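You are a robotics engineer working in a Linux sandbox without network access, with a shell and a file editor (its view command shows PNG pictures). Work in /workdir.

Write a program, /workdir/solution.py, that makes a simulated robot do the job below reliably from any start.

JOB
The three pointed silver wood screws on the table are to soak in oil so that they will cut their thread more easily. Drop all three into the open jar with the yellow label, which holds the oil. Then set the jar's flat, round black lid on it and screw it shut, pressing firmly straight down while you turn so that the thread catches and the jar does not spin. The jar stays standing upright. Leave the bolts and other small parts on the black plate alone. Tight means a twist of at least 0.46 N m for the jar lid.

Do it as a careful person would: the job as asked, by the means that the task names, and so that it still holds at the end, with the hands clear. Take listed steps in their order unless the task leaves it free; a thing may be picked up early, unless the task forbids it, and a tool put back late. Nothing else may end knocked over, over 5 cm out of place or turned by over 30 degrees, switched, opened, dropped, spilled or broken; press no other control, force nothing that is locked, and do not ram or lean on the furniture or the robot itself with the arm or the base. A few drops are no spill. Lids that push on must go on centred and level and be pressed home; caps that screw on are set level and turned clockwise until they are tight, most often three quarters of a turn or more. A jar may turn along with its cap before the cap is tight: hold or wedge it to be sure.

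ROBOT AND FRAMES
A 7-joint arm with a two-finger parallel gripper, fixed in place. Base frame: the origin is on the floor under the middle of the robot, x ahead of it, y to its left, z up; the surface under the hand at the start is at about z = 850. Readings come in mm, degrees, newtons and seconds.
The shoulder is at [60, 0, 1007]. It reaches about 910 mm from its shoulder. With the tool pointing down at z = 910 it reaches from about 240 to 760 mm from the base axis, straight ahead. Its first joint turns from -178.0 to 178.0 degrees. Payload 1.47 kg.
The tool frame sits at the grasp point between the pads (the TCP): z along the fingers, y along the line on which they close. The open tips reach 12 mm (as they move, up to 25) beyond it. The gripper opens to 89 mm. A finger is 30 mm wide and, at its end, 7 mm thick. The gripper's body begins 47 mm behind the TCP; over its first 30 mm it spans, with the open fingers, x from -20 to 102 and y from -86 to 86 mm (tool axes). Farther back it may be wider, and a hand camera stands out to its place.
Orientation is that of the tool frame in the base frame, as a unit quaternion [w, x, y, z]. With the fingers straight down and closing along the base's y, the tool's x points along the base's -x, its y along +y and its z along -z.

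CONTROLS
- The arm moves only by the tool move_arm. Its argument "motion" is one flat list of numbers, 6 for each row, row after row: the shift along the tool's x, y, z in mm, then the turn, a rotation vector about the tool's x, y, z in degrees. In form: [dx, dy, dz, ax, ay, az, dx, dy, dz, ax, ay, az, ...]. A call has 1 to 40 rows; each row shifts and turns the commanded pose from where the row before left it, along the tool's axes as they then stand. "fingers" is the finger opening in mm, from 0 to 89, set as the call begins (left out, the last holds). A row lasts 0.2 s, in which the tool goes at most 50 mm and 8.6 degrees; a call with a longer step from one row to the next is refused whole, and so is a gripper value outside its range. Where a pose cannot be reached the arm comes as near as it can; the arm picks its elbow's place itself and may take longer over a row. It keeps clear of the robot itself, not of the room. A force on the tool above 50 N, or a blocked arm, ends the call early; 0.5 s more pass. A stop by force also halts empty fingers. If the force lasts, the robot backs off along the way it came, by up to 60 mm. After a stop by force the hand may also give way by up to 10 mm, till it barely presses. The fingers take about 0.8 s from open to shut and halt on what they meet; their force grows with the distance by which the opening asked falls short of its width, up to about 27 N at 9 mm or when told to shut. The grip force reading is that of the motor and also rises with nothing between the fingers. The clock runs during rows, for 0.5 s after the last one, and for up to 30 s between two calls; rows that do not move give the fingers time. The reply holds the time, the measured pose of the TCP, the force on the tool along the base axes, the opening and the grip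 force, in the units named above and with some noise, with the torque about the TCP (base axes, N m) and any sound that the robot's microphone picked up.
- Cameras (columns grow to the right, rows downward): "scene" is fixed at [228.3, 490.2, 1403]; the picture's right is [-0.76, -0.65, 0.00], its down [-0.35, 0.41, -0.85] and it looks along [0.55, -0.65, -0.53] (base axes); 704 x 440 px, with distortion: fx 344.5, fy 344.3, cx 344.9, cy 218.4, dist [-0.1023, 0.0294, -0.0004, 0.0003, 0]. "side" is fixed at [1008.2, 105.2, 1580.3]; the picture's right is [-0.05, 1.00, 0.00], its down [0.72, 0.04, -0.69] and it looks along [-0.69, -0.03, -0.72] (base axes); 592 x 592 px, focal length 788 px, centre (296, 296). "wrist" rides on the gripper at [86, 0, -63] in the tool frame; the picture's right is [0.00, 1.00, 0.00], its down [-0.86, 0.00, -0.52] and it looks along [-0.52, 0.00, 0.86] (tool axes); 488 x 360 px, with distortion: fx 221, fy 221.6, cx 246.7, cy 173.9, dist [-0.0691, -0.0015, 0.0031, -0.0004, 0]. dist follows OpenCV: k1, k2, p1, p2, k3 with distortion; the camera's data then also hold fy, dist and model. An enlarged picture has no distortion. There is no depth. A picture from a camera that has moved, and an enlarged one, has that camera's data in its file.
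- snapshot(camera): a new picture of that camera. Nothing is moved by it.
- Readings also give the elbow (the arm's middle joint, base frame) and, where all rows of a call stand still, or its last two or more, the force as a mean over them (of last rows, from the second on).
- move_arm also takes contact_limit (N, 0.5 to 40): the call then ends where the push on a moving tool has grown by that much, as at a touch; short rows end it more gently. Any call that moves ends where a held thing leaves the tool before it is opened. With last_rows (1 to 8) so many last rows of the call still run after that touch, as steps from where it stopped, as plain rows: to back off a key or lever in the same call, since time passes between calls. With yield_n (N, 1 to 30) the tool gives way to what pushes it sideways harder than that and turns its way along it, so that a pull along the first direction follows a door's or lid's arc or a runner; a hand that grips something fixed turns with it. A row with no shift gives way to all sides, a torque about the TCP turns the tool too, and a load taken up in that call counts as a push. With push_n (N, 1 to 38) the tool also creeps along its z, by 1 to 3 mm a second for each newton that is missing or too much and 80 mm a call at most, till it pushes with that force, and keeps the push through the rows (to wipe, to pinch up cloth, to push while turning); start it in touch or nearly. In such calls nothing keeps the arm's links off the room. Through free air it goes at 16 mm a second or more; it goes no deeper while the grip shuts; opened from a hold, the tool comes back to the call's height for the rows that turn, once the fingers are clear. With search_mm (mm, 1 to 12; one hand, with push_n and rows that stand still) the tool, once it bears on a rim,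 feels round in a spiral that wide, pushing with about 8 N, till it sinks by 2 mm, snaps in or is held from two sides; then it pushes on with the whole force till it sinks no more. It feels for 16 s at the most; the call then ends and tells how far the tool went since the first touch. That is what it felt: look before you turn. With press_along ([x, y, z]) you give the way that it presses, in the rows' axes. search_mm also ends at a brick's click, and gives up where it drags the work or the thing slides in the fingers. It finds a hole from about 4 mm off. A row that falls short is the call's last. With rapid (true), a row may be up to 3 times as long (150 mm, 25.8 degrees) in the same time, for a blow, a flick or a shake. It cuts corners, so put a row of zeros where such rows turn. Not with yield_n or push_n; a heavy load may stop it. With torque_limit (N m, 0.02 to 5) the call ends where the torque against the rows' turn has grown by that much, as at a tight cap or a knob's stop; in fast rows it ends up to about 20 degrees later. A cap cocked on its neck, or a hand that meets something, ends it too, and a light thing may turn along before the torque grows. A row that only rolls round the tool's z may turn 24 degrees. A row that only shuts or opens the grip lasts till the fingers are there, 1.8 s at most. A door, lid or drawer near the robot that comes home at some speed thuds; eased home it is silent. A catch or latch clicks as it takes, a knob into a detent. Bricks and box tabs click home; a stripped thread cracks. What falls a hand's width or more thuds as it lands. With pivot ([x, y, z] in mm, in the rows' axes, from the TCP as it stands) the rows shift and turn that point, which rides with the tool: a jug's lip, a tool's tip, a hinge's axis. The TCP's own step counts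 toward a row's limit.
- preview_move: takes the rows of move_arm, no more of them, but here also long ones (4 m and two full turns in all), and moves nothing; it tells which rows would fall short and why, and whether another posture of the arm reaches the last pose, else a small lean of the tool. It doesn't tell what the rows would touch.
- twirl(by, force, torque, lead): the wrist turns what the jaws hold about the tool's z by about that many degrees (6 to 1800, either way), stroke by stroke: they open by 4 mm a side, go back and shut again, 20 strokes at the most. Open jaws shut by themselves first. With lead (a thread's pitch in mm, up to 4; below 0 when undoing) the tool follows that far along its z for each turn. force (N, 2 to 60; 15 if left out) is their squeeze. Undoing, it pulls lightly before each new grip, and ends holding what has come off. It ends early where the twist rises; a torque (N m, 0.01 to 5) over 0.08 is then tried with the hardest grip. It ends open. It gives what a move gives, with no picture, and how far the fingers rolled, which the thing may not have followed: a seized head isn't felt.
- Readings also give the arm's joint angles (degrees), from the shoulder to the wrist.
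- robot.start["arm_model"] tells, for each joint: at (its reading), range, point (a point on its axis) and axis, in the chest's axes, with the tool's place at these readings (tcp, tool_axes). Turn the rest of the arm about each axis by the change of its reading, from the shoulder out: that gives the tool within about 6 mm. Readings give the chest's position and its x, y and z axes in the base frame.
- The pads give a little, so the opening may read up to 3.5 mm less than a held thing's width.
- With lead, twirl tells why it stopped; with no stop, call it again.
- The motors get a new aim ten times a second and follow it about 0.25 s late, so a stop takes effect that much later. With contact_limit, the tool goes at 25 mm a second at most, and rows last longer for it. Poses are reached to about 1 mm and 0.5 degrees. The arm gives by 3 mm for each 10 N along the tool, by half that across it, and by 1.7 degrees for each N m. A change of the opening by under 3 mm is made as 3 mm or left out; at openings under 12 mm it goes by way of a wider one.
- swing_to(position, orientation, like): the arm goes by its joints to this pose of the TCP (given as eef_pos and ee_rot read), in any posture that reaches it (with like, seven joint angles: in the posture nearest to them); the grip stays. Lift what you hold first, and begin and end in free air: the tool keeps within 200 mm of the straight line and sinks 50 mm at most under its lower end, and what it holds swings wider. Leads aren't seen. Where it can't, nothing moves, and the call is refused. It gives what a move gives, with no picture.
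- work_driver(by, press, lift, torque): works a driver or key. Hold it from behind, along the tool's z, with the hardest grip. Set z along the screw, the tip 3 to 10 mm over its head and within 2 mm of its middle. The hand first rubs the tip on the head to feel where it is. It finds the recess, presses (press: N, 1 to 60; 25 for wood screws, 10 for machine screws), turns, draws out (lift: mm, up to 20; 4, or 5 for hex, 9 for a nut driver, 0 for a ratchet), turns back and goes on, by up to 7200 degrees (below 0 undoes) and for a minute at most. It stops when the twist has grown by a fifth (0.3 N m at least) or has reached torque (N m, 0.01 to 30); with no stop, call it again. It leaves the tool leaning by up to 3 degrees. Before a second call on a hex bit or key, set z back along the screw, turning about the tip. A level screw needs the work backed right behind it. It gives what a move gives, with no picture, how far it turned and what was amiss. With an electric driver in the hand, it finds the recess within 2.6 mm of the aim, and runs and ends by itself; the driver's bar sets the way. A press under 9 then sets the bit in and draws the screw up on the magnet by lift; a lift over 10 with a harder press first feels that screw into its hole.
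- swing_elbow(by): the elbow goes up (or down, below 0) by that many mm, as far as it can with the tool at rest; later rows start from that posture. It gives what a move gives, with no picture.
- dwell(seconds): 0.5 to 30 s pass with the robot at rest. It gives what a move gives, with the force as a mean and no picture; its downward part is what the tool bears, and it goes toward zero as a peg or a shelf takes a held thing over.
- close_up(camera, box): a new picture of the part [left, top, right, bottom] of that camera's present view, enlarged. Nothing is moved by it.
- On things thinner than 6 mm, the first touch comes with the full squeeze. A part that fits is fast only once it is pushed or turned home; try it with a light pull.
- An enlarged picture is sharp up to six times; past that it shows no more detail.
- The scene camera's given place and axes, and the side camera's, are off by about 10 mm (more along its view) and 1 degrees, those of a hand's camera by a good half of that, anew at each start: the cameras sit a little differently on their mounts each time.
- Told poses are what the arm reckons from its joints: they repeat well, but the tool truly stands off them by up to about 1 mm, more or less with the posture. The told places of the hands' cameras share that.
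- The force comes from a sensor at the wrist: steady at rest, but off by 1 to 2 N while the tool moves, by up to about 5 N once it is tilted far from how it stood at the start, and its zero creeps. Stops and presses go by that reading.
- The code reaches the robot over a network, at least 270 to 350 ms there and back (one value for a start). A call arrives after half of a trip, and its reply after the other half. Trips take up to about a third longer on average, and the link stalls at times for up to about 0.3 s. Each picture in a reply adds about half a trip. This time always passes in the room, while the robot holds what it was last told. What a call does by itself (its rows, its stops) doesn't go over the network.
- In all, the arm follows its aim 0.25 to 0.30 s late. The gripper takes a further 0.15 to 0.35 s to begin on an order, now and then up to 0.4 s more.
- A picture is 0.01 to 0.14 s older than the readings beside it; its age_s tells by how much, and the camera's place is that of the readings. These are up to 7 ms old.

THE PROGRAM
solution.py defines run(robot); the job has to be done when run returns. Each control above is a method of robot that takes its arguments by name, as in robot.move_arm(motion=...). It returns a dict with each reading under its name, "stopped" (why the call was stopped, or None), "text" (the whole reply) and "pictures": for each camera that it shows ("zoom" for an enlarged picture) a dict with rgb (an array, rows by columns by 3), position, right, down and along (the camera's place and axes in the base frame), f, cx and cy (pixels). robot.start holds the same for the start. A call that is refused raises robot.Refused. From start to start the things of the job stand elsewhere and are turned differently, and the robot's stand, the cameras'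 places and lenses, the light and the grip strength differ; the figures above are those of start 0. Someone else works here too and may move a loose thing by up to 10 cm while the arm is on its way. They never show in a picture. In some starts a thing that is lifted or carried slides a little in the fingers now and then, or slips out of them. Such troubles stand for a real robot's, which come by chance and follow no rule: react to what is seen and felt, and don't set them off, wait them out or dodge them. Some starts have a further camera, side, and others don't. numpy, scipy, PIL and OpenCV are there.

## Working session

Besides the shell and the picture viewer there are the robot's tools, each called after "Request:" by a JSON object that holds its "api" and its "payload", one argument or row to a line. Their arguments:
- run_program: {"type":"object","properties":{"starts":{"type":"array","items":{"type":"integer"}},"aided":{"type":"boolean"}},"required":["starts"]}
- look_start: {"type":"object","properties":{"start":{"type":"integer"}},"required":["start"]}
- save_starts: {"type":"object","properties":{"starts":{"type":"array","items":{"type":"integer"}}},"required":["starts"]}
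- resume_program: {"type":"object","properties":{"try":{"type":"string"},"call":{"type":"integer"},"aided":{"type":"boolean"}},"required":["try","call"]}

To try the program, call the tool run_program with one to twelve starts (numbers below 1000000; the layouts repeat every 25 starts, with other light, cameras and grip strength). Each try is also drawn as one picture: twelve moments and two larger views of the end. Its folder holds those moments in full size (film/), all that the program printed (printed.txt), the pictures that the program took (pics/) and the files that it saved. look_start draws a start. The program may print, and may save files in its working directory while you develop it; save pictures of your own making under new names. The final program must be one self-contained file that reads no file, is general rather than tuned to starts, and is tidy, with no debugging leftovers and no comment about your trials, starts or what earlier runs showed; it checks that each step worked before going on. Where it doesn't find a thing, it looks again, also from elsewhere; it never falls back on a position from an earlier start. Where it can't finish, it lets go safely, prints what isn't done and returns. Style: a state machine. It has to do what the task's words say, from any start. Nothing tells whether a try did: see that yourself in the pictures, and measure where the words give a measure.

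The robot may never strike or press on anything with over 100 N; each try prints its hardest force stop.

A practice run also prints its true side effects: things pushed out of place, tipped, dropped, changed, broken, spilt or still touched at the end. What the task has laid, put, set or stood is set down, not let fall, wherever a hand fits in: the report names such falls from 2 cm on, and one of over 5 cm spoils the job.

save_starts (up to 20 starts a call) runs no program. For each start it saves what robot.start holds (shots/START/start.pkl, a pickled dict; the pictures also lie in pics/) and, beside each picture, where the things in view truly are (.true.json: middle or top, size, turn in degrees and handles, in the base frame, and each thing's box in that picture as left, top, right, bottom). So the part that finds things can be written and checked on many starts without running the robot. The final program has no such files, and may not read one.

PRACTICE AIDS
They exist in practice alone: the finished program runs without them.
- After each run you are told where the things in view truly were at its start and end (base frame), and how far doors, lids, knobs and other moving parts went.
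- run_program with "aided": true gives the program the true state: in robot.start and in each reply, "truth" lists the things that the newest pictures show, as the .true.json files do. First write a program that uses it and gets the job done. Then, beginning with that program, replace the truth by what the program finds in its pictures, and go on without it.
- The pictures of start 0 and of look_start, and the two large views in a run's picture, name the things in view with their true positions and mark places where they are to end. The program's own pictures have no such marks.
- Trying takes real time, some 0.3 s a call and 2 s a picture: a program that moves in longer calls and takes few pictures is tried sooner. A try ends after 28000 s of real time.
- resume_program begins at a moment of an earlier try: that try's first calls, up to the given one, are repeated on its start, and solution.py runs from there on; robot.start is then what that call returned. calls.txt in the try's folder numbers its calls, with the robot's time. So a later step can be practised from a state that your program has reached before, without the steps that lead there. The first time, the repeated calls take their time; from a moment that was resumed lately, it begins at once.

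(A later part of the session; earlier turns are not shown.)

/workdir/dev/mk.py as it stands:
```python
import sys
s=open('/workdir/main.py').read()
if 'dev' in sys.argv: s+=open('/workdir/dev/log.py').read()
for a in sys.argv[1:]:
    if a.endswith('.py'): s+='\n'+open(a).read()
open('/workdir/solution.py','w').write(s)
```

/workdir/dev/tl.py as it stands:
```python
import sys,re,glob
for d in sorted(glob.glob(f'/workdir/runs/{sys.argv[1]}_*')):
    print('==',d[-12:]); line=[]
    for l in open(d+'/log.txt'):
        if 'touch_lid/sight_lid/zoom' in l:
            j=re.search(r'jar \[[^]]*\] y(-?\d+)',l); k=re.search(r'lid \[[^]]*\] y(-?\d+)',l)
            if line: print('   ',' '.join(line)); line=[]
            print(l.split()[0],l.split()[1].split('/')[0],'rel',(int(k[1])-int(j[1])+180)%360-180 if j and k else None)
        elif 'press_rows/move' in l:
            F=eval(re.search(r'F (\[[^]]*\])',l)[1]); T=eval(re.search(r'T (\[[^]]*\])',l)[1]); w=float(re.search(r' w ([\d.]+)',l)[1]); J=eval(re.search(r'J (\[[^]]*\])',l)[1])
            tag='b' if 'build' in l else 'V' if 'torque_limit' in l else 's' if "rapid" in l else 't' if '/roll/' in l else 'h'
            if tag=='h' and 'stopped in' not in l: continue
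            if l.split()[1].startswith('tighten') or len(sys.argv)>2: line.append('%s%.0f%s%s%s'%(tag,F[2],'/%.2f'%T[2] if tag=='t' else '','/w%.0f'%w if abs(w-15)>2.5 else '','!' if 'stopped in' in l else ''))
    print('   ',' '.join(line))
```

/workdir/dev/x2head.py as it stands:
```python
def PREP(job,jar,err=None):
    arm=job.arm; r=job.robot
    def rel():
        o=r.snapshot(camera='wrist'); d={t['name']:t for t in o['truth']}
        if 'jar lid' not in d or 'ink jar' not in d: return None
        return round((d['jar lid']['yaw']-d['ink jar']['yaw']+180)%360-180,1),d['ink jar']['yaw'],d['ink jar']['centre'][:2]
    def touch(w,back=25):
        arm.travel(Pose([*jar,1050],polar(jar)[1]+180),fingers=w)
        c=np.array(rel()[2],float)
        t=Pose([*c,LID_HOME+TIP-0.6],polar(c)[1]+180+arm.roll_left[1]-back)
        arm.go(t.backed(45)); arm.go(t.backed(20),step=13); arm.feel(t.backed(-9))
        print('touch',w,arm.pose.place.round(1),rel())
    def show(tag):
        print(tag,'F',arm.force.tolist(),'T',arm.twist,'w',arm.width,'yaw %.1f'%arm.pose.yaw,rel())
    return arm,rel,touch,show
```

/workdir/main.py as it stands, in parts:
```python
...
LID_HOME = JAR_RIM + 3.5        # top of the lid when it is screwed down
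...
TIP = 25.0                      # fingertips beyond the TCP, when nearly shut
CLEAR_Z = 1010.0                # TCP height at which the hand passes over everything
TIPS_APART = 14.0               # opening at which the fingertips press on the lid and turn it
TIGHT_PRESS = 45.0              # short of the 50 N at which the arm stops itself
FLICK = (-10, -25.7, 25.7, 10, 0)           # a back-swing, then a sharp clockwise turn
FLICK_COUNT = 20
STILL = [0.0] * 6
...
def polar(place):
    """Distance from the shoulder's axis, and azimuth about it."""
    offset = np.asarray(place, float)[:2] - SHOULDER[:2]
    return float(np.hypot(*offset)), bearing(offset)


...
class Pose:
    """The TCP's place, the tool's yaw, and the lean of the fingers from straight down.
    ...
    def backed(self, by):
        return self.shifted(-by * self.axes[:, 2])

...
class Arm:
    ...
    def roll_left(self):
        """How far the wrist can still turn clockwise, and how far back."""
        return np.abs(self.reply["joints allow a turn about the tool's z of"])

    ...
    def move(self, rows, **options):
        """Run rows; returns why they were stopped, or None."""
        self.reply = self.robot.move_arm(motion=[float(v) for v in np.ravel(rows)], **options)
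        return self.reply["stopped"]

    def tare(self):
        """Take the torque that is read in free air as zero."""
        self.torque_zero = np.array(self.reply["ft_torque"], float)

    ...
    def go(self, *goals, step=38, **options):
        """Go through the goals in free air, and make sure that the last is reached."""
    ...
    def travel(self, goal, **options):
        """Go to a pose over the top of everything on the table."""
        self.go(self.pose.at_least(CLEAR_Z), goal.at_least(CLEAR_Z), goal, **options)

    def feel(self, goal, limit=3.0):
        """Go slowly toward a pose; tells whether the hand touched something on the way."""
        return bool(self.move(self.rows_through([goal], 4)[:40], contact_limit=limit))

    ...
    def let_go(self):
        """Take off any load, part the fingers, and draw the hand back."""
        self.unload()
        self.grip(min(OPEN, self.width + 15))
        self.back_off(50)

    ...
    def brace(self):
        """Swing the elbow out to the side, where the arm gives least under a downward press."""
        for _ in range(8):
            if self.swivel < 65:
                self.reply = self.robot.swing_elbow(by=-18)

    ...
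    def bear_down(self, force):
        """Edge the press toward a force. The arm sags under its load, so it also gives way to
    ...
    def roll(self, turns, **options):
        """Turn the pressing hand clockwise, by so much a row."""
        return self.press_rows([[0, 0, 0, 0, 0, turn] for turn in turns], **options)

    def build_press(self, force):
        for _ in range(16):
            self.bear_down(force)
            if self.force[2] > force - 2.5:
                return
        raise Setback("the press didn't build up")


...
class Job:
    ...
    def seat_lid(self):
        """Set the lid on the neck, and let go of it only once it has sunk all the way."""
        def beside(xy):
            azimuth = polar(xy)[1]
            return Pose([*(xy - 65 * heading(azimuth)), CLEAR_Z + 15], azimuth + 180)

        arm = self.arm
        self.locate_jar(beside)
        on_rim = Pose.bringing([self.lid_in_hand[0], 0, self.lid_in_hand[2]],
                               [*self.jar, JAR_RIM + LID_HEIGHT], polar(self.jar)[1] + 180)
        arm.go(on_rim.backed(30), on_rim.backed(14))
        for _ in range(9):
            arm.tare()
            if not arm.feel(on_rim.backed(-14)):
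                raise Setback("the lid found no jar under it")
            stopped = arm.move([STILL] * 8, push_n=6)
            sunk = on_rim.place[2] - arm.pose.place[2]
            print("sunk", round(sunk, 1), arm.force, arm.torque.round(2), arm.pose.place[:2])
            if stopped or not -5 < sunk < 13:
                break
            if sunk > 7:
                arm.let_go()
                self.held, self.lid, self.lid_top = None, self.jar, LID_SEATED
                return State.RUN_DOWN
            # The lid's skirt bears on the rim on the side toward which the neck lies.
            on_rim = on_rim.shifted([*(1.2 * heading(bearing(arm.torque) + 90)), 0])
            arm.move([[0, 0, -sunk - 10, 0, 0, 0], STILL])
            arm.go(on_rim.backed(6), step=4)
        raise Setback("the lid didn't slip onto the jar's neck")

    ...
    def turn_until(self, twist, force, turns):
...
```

```bash
cd /workdir && python3 dev/tl.py 059
```

```text
== /059_start11
114 run_down rel -56
154 tighten rel 57
    b9 b18 b26 b34 b39 b41 b44 t42/0.14/w21 t45/0.37/w11 s45/w11 s45/w11 s45/w11 s45/w11 s45/w11 s44/w11 s45/w11 s45/w11 s45/w11 s45/w11 s45/w11 s45/w11 s45/w11 s45/w11 s45/w11 s45/w11 s45/w11 s45/w11 s45/w11 s44/w11 V4/w10!
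== /059_start13
191 run_down rel -57
221 run_down rel 115
244 tighten rel 54
    b8 b17 b24 b32 b37/w19 b41 b42 b44 t45/0.36 s4/w11!
264 run_down rel 50
283 tighten rel 51
    b8 b17 b25 b32 b38 b41/w11 b42/w12 b43/w12 t44/0.34/w12 s44/w12 s46/w12 s44 s45/w12 s45/w12 s45/w12 s46/w12 s46/w12 s44/w12 s45/w12 s45/w12 s45/w12 s46/w12 s44/w12 s44/w12 s46/w12 s44/w12 s45/w12 s45/w12 s46/w12 V3/w11!
== s/059_start3
143 run_down rel -171
183 tighten rel -57
    b10 b18 b26 b34 b40 b42 b45 t43/0.33 s43 s45/w11 s44/w11 s45/w11 s46/w11 s44/w10 s45/w11 s45/w11 s45/w11 s45/w11 s45/w11 s45/w11 s46/w11 s46/w11 s44/w11 s45/w11 s44/w11 s45/w11 s45/w10 s46/w10 V4/w10!
== s/059_start8
142 run_down rel -113
182 tighten rel 0
    b9 b18 b27 b35 b40 b41 b43 t44/0.39 s45 s44 s44 s45 s44 s44 s46 s3!
217 run_down rel -8
236 tighten rel -8
    b9 b18 b25 b34 b40 b41 b44 t43/0.38 s45 s45 s45 s45 s44 s44 s45 s45 s44 s46 s44 s44 s46 V3!
```

```bash
cd /workdir && sed -i 's/push_n=6)/push_n=8)/; s/if sunk > 7:/if sunk > 6:/; s/arm.move(\[STILL\] \* 8, push_n/arm.move([STILL] * 10, push_n/' main.py && cat > dev/x6.py <<'EOF'
F2=(-25.7,-25.7,25.7,25.7,0)
PLAN=[(14,45,FLICK),(17,44,FLICK),(17,45,FLICK),(17,45,F2),(19,45,FLICK)]
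def SETUP(job):
    global TIPS_APART
    tr={t['name']:t for t in job.robot.snapshot(camera='wrist')['truth']}
    jar=np.array(tr['ink jar']['centre'][:2],float)
    arm,rel,touch,show=PREP(job,jar)
    def down(w):
        global TIPS_APART
        TIPS_APART=w
        arm.travel(Pose([*jar,1050],polar(jar)[1]+180),fingers=50)
        jar[:]=rel()[2]
        t=Pose([*jar,LID_HOME+TIP],polar(jar)[1]+180+min(60,arm.roll_left[1]-60))
        arm.go(t.backed(45),fingers=w); arm.brace(); arm.go(t.backed(20),step=13); arm.tare(); arm.feel(t.backed(-9))
    for w,F,rows in PLAN:
        out=[]; n=0
        for attempt in range(4):
            try:
                down(w); job.turn_until(0.25,F,[5,5,5])
                while n<18:
                    arm.bear_down(F); arm.roll(rows,rapid=True); n+=1; out.append('%.0f'%arm.width)
                break
            except Setback as e: out.append('<'+str(e)[-78:-70]+str(e)[:12]+str(e)[55:68]+'>'); arm.let_go()
        else: down(w); arm.build_press(20)
        rr=[]
        try:
            for _ in range(3): arm.move([[0,0,-6,0,0,0],STILL])
            for _ in range(12): arm.roll([3.37]); rr.append(rel()[0])
        except Setback as e: out.append(str(e)[:40])
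        print(w,F,rows,'REL %.2f'%np.mean(rr),' '.join(out))
        arm.let_go()
EOF
python3 dev/mk.py dev dev/x2head.py dev/x6.py
```

```text
(no output)
```

Request:
{"api": "resume_program", "payload": {
  "try": "047_start3",
  "call": 148,
  "aided": true
}}

```text
start 3: the program ran to its end; ended at 900 s after 418 calls; force stops 0; side effects: none; picture: runs/060_start3/film.png
truly, at the start (base frame, mm): wood screw middle [344.0, 98.0, 854.0], turned -152.0 degrees; ink jar middle [620.0, 179.0, 895.0], turned 118.0 degrees; wood screw middle [715.0, 152.0, 854.0], turned -89.0 degrees; wood screw middle [486.0, 90.0, 854.0], turned -162.0 degrees; jar lid middle [403.0, 163.0, 857.0], turned -45.0 degrees
truly, at the end (base frame, mm): wood screw middle [616.0, 159.0, 857.0], turned 36.0 degrees; ink jar middle [610.0, 170.0, 895.0], turned -89.0 degrees; wood screw middle [611.0, 176.0, 857.0], turned 54.0 degrees; wood screw middle [586.0, 167.0, 857.0], turned -86.0 degrees; jar lid middle [610.0, 170.0, 936.0], turned -158.0 degrees; cloth tape roll middle [792.0, 205.0, 874.0], turned -45.0 degrees; cardboard spacer middle [762.0, 72.0, 852.0], turned -37.0 degrees; short tape strip middle [513.0, 330.0, 855.0], its own corners [[468.0, 363.0, 851.0], [541.0, 283.0, 866.0], [559.0, 298.0, 863.0], [485.0, 379.0, 852.0]], 100% lying open; short tape strip middle [543.0, 360.0, 852.0], its own corners [[491.0, 382.0, 852.0], [580.0, 319.0, 860.0], [594.0, 338.0, 857.0], [505.0, 402.0, 852.0]], 100% lying open; cardboard spacer middle [723.0, -15.0, 852.0], turned -51.0 degrees; cardboard spacer middle [804.0, 34.0, 852.0], turned -20.0 degrees; long tape strip middle [426.0, 335.0, 857.0], its own corners [[308.0, 412.0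, 860.0], [511.0, 227.0, 883.0], [544.0, 260.0, 874.0], [341.0, 447.0, 864.0]], 100% lying open; release paper middle [460.0, 368.0, 859.0], its own corners [[289.0, 411.0, 863.0], [513.0, 208.0, 893.0], [631.0, 326.0, 862.0], [407.0, 530.0, 887.0]], 100% lying open; ink spatula middle [626.0, 456.0, 857.0], turned 127.0 degrees; cardboard spacer middle [766.0, -51.0, 852.0], turned -33.0 degrees; short tape strip middle [415.0, 422.0, 854.0], its own corners [[365.0, 446.0, 861.0], [451.0, 379.0, 852.0], [466.0, 398.0, 851.0], [380.0, 464.0, 865.0]], 100% lying open
14 45 (-10, -25.7, 25.7, 10, 0) REL -68.00 13 13 13 13 13 13 13 13 13 13 13 13 13 13 13 13 13 13
17 44 (-10, -25.7, 25.7, 10, 0) REL -68.75 15 15 15 15 15 15 15 15 15 15 15 15 15 15 15 15 15 15
17 45 (-10, -25.7, 25.7, 10, 0) REL -68.58 16 16 16 16 16 16 16 16 16 16 16 16 16 16 16 16 16 16
17 45 (-25.7, -25.7, 25.7, 25.7, 0) REL -68.92 15 15 15 15 15 15 15 15 14 14 14 14 14 14 14 14 14 14
19 45 (-10, -25.7, 25.7, 10, 0) REL -69.17 18 17 18 18 18 18 17 18 18 17 18 17 18 18 17 18 18 18
```

Request:
{"api": "resume_program", "payload": {
  "try": "051_start13",
  "call": 153,
  "aided": true
}}

```text
start 13: the program ran to its end; ended at 868 s after 419 calls; force stops 0; side effects: none; picture: runs/061_start13/film.png
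truly, at the start (base frame, mm): wood screw middle [472.0, -114.0, 854.0], turned -56.0 degrees; ink jar middle [707.0, -49.0, 895.0], turned -1.0 degrees; wood screw middle [694.0, 164.0, 854.0], turned -54.0 degrees; wood screw middle [513.0, -103.0, 854.0], turned 151.0 degrees; jar lid middle [474.0, 92.0, 857.0], turned -45.0 degrees; long tape strip middle [497.0, 265.0, 857.0], its own corners [[379.0, 341.0, 860.0], [582.0, 156.0, 883.0], [615.0, 190.0, 874.0], [412.0, 376.0, 864.0]], 100% lying open
truly, at the end (base frame, mm): wood screw middle [717.0, -42.0, 857.0], turned 131.0 degrees; ink jar middle [705.0, -52.0, 895.0], turned 78.0 degrees; wood screw middle [696.0, -65.0, 857.0], turned 144.0 degrees; wood screw middle [704.0, -36.0, 857.0], turned -47.0 degrees; jar lid middle [705.0, -52.0, 936.0], turned 120.0 degrees; cardboard spacer middle [793.0, -86.0, 852.0], turned -51.0 degrees; cardboard spacer middle [833.0, 2.0, 852.0], turned -37.0 degrees; cardboard spacer middle [837.0, -122.0, 852.0], turned -33.0 degrees; cardboard spacer middle [875.0, -37.0, 852.0], turned -20.0 degrees; cloth tape roll middle [863.0, 135.0, 874.0], turned -45.0 degrees; short tape strip middle [584.0, 260.0, 855.0], its own corners [[538.0, 292.0, 851.0], [612.0, 212.0, 866.0], [629.0, 228.0, 863.0], [556.0, 308.0, 852.0]], 100% lying open; short tape strip middle [614.0, 289.0, 852.0], its own corners [[562.0, 312.0, 852.0], [651.0, 248.0, 860.0], [665.0, 267.0, 857.0], [576.0, 331.0, 852.0]], 100% lying open; long tape strip middle [497.0, 265.0, 857.0], its own corners [[379.0, 341.0, 860.0], [582.0, 156.0, 883.0], [615.0, 190.0, 874.0], [412.0, 376.0, 864.0]], 100% lying open; release paper middle [530.0, 298.0, 859.0], its own corners [[360.0, 340.0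, 863.0], [584.0, 137.0, 893.0], [701.0, 255.0, 862.0], [478.0, 459.0, 887.0]], 100% lying open; battery charger middle [1030.0, 185.0, 879.0], turned -59.0 degrees
14 45 (-10, -25.7, 25.7, 10, 0) REL 43.00 13 13 13 13 13 13 13 13 13 13 13 13 13 13 13 13 13 13
17 44 (-10, -25.7, 25.7, 10, 0) REL 42.50 16 16 16 16 17 16 17 17 17 17 11 14 15 14 14 15 15 15
17 45 (-10, -25.7, 25.7, 10, 0) REL 42.42 16 16 16 16 16 16 16 16 16 16 16 16 16 17 17 16 16 16
17 45 (-25.7, -25.7, 25.7, 25.7, 0) REL 42.08 16 16 16 16 16 16 16 16 16 16 16 16 16 16 16 16 16 16
19 45 (-10, -25.7, 25.7, 10, 0) REL 42.00 18 18 19 19 19 18 19 18 19 19 19 18 18 19 19 18 19 19
```

```bash
cd /workdir && python3 - <<'EOF'
import re
s=open('main.py').read()
def rep(a,b):
    global s
    assert s.count(a)==1,(a,s.count(a)); s=s.replace(a,b)
rep("TIPS_APART = 14.0 ","TIPS_APART = 17.0 ")
rep("TIGHT_PRESS = 45.0 ","TIGHT_PRESS = 44.5 ")
rep("FLICK_COUNT = 20","FLICK_COUNT = 28")
s,n=re.subn(r'\n *print\("(misfit|silver|sunk|top)".*','',s); assert n==4,n
open('main.py','w').write(s)
EOF
cp main.py dev/main_v8.py; python3 dev/mk.py; python3 -c "import solution"; grep -n "print(" solution.py; awk 'length>100' solution.py; sed -n '/def pick_lid/,/# Setbacks, and the end/p' solution.py
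```

```text
644:                print(f"{state.name}: {setback}")
655:            print(f"Not done: only {self.screws_in} of {SCREW_COUNT} screws are in the jar.")
657:            print("Not done: the lid isn't on the jar.")
659:            print(f"Not done: the lid is on, but wasn't felt to reach {TIGHT_TWIST} N m.")
661:            print("Done: the screws are in the oil and the lid is tight.")
    def pick_lid(self):
        arm = self.arm
        yaws = polar(self.lid)[1] + np.arange(60, 301, 30)
        yaw = plan_grasp([*self.lid, self.lid_top - LID_HEIGHT], yaws, OPEN, self.jar,
                         self.failed_yaws)[0].yaw
        found = self.sight_lid(self.lid, yaw)
        if found is None:
            raise Setback("the lid isn't where it was seen")
        self.lid = found
        self.failed_yaws.append(yaw)
        self.grip_lid(yaw)
        self.picked_at, self.failed_yaws = arm.pose, []
        self.lid_in_hand = arm.pose.axes.T @ ([*self.lid, self.lid_top] - arm.pose.place)
        arm.back_off(60)
        return State.SEAT_LID

    def grip_lid(self, yaw):
        arm = self.arm
        grasp = Pose([*self.lid, self.lid_top + 7.5], yaw)
        arm.go(grasp.backed(85))
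        if arm.feel(grasp.backed(18)):
            raise Setback("something is in the way of the lid")
        arm.go(grasp.backed(16), step=4)
        if arm.feel(grasp):
            raise Setback("a finger came down on the lid")
        arm.grip(0)
        if abs(arm.width - LID_WIDTH) > 3:
            raise Setback("the fingers didn't shut on the lid")
        self.held = "lid"

    def seat_lid(self):
        """Set the lid on the neck, and let go of it only once it has sunk all the way."""
        def beside(xy):
            azimuth = polar(xy)[1]
            return Pose([*(xy - 65 * heading(azimuth)), CLEAR_Z + 15], azimuth + 180)

        arm = self.arm
        self.locate_jar(beside)
        on_rim = Pose.bringing([self.lid_in_hand[0], 0, self.lid_in_hand[2]],
                               [*self.jar, JAR_RIM + LID_HEIGHT], polar(self.jar)[1] + 180)
        arm.go(on_rim.backed(30), on_rim.backed(14))
        for _ in range(9):
            arm.tare()
            if not arm.feel(on_rim.backed(-14)):
                raise Setback("the lid found no jar under it")
            stopped = arm.move([STILL] * 10, push_n=8)
            sunk = on_rim.place[2] - arm.pose.place[2]
            if stopped or not -5 < sunk < 13:
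                break
            if sunk > 6:
                arm.let_go()
                self.held, self.lid, self.lid_top = None, self.jar, LID_SEATED
                return State.RUN_DOWN
            # The lid's skirt bears on the rim on the side toward which the neck lies.
            on_rim = on_rim.shifted([*(1.2 * heading(bearing(arm.torque) + 90)), 0])
            arm.move([[0, 0, -sunk - 10, 0, 0, 0], STILL])
            arm.go(on_rim.backed(6), step=4)
        raise Setback("the lid didn't slip onto the jar's neck")

    def unseat_lid(self):
        """Take a lid that lies askew off the jar, and set it on the table for a new start."""
        arm, yaw = self.arm, polar(self.jar)[1] + 180
        self.lid_top, self.lid_askew = LID_SEATED + 2, False
        arm.travel(Pose([*self.lid, self.lid_top + 105], yaw), fingers=OPEN)
        unladen = arm.force[2]
        self.grip_lid(yaw)
        gripped = arm.pose
        arm.back_off(12)
        if arm.force[2] < unladen - 2:
            arm.feel(gripped)
            self.held = None
            raise Setback("the jar comes up with the lid")
        self.put_back()
        return State.FIND_LID

    def touch_lid(self, wound_back):
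        """Set the fingertips on the lid's middle, with the wrist wound back by up to an angle,
        and so measure the height of the lid's top."""
        arm = self.arm
        yaw = polar(self.jar)[1] + 180
        self.lid = self.sight_lid(self.jar, yaw)
        if self.lid is None:
            self.lid, self.lid_on = self.jar, False
            raise Setback("the lid isn't on the jar")
        touch = Pose([*self.lid, self.lid_top + TIP], yaw + min(wound_back, arm.roll_left[1] - 25))
        arm.go(touch.backed(45), fingers=TIPS_APART)
        arm.brace()
        arm.go(touch.backed(20), step=13)
        arm.tare()
        if not arm.feel(touch.backed(-7)):
            raise Setback("the fingers found no lid on the jar")
        self.lid_top = arm.pose.place[2] - TIP
        self.lid_askew = self.lid_top > LID_SEATED + 2.5
        self.lid_on = not self.lid_askew
        if self.lid_askew:
            arm.back_off(30)
            raise Setback("the lid lies askew on the jar")
        self.jar = self.lid

    def run_down(self):
        """Turn the lid until it bears on the rim, pressing harder at each new try."""
        arm = self.arm
        self.touch_lid(180)
        self.turn_until(0.15, next(self.run_down_presses, 36.0), [9, 9, 9])
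        arm.let_go()
        self.lid_top = LID_HOME
        return State.TIGHTEN

    def turn_until(self, twist, force, turns):
        arm = self.arm
        arm.build_press(force)
        while arm.twist < twist:
            if arm.roll_left[0] < 40:
                raise Setback("the lid still turns freely")
            arm.bear_down(force)
            arm.roll(turns)

    def tighten(self):
        """The table's friction under a firm press holds the jar for most of the twist. The rest
        comes in flicks, against which the jar's own inertia holds it too."""
        arm = self.arm
        self.touch_lid(60)
        self.turn_until(0.25, TIGHT_PRESS, [5, 5, 5])
        while self.flicks < FLICK_COUNT:
            arm.bear_down(TIGHT_PRESS)
            arm.roll(FLICK, rapid=True)
            self.flicks += 1
        for _ in range(12):
            arm.bear_down(TIGHT_PRESS)
            missing = max(0.02, TIGHT_TWIST + 0.025 - arm.twist)
            if arm.roll(FLICK, rapid=True, torque_limit=missing):
                self.tight = True
                return State.FINISH
        raise Setback("the twist stayed too low")

    # Setbacks, and the end.
```

Request:
{"api": "run_program", "payload": {
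  "starts": [15,16]
}}

```text
start 15: the program ran to its end; ended at 393 s after 225 calls; force stops 0; side effects: none; picture: runs/062_start15/film.png
truly, at the start (base frame, mm): wood screw middle [498.0, -46.0, 854.0], turned 124.0 degrees; ink jar middle [684.0, 101.0, 895.0], turned 157.0 degrees; wood screw middle [629.0, -208.0, 854.0], turned -153.0 degrees; wood screw middle [537.0, 15.0, 854.0], turned 147.0 degrees
truly, at the end (base frame, mm): wood screw middle [689.0, 105.0, 857.0], turned -119.0 degrees; ink jar middle [685.0, 104.0, 895.0], turned 174.0 degrees; wood screw middle [681.0, 110.0, 857.0], turned -113.0 degrees; wood screw middle [677.0, 117.0, 857.0], turned -110.0 degrees; jar lid middle [685.0, 104.0, 936.0], turned 51.0 degrees; cloth tape roll middle [827.0, 170.0, 874.0], turned -45.0 degrees; cardboard spacer middle [798.0, 37.0, 852.0], turned -37.0 degrees; cardboard spacer middle [758.0, -51.0, 852.0], turned -51.0 degrees; cardboard spacer middle [839.0, -2.0, 852.0], turned -20.0 degrees; short tape strip middle [549.0, 295.0, 855.0], its own corners [[503.0, 327.0, 851.0], [576.0, 248.0, 866.0], [594.0, 263.0, 863.0], [521.0, 343.0, 852.0]], 100% lying open; cardboard spacer middle [801.0, -87.0, 852.0], turned -33.0 degrees; short tape strip middle [578.0, 325.0, 852.0], its own corners [[527.0, 347.0, 852.0], [615.0, 283.0, 860.0], [630.0, 302.0, 857.0], [541.0, 366.0, 852.0]], 100% lying open; long tape strip middle [462.0, 300.0, 857.0], its own corners [[343.0, 377.0, 860.0], [546.0, 192.0, 883.0], [580.0, 225.0, 874.0], [376.0, 411.0, 864.0]], 100% lying open; release paper middle [495.0, 333.0, 859.0], its own corners [[324.0, 375.0, 863.0], [548.0, 172.0, 893.0], [666.0, 291.0, 862.0], [442.0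, 494.0, 887.0]], 100% lying open; ink spatula middle [661.0, 421.0, 857.0], turned 127.0 degrees; battery charger middle [994.0, 220.0, 879.0], turned -59.0 degrees
Done: the screws are in the oil and the lid is tight.

start 16: the program ran to its end; ended at 492 s after 267 calls; force stops 0; side effects: none; picture: runs/062_start16/film.png
truly, at the start (base frame, mm): wood screw middle [619.0, 12.0, 854.0], turned -167.0 degrees; ink jar middle [689.0, 210.0, 895.0], turned 64.0 degrees; wood screw middle [587.0, -109.0, 854.0], turned -173.0 degrees; wood screw middle [605.0, -228.0, 854.0], turned 168.0 degrees; short tape strip middle [415.0, 351.0, 854.0], its own corners [[365.0, 375.0, 861.0], [451.0, 308.0, 852.0], [466.0, 327.0, 851.0], [380.0, 394.0, 865.0]], 100% lying open; long tape strip middle [426.0, 265.0, 857.0], its own corners [[308.0, 341.0, 860.0], [511.0, 156.0, 883.0], [544.0, 189.0, 874.0], [341.0, 376.0, 864.0]], 100% lying open; short tape strip middle [445.0, 381.0, 856.0], its own corners [[399.0, 411.0, 868.0], [473.0, 333.0, 851.0], [491.0, 349.0, 851.0], [417.0, 427.0, 871.0]], 100% lying open; release paper middle [460.0, 298.0, 859.0], its own corners [[289.0, 340.0, 863.0], [513.0, 137.0, 893.0], [631.0, 255.0, 862.0], [407.0, 459.0, 887.0]], 100% lying open; fabric patch middle [265.0, 528.0, 851.0], its own corners [[242.0, 390.0, 851.0], [403.0, 537.0, 851.0], [289.0, 664.0, 851.0], [128.0, 516.0, 851.0]], 100% lying open; short tape strip middle [513.0, 260.0, 855.0], its own corners [[468.0, 292.0, 851.0], [541.0, 212.0, 866.0], [559.0, 228.0, 863.0], [485.0, 308.0, 852.0]], 100% lying open; short tape strip middle [543.0, 289.0, 852.0], its own corners [[491.0, 312.0, 852.0], [580.0, 248.0, 860.0], [594.0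, 267.0, 857.0], [505.0, 331.0, 852.0]], 100% lying open; jar lid middle [403.0, 92.0, 857.0], turned -45.0 degrees
truly, at the end (base frame, mm): wood screw middle [701.0, 203.0, 857.0], turned 48.0 degrees; ink jar middle [688.0, 213.0, 895.0], turned 44.0 degrees; wood screw middle [679.0, 225.0, 857.0], turned -141.0 degrees; wood screw middle [672.0, 232.0, 857.0], turned 42.0 degrees; jar lid middle [688.0, 213.0, 936.0], turned 42.0 degrees; cloth tape roll middle [792.0, 135.0, 874.0], turned -45.0 degrees; short tape strip middle [543.0, 289.0, 852.0], its own corners [[491.0, 312.0, 852.0], [580.0, 248.0, 860.0], [594.0, 267.0, 857.0], [505.0, 331.0, 852.0]], 100% lying open; short tape strip middle [513.0, 260.0, 855.0], its own corners [[468.0, 292.0, 851.0], [541.0, 212.0, 866.0], [559.0, 228.0, 863.0], [485.0, 308.0, 852.0]], 100% lying open; ink spatula middle [626.0, 386.0, 857.0], turned 127.0 degrees; release paper middle [460.0, 298.0, 859.0], its own corners [[289.0, 340.0, 863.0], [513.0, 137.0, 893.0], [631.0, 255.0, 862.0], [407.0, 459.0, 887.0]], 100% lying open; long tape strip middle [426.0, 265.0, 857.0], its own corners [[308.0, 341.0, 860.0], [511.0, 156.0, 883.0], [544.0, 189.0, 874.0], [341.0, 376.0, 864.0]], 100% lying open; cardboard spacer middle [762.0, 2.0, 852.0], turned -37.0 degrees; short tape strip middle [445.0, 381.0, 856.0], its own corners [[399.0, 411.0, 868.0], [473.0, 333.0, 851.0], [491.0, 349.0, 851.0], [417.0, 427.0, 871.0]], 100% lying open; short tape strip middle [415.0, 351.0, 854.0], its own corners [[365.0, 375.0, 861.0], [451.0, 308.0, 852.0], [466.0, 327.0, 851.0], [380.0, 394.0, 865.0]], 100% lying open; cardboard spacer middle [804.0, -37.0, 852.0], turned -20.0 degrees; cardboard spacer middle [723.0, -86.0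, 852.0], turned -51.0 degrees
DROP_SCREW: stopped in row 4: the held thing left the tool; the commanded pose is now the measured one
DROP_SCREW: stopped in row 6: the held thing left the tool; the commanded pose is now the measured one
Done: the screws are in the oil and the lid is tight.
```

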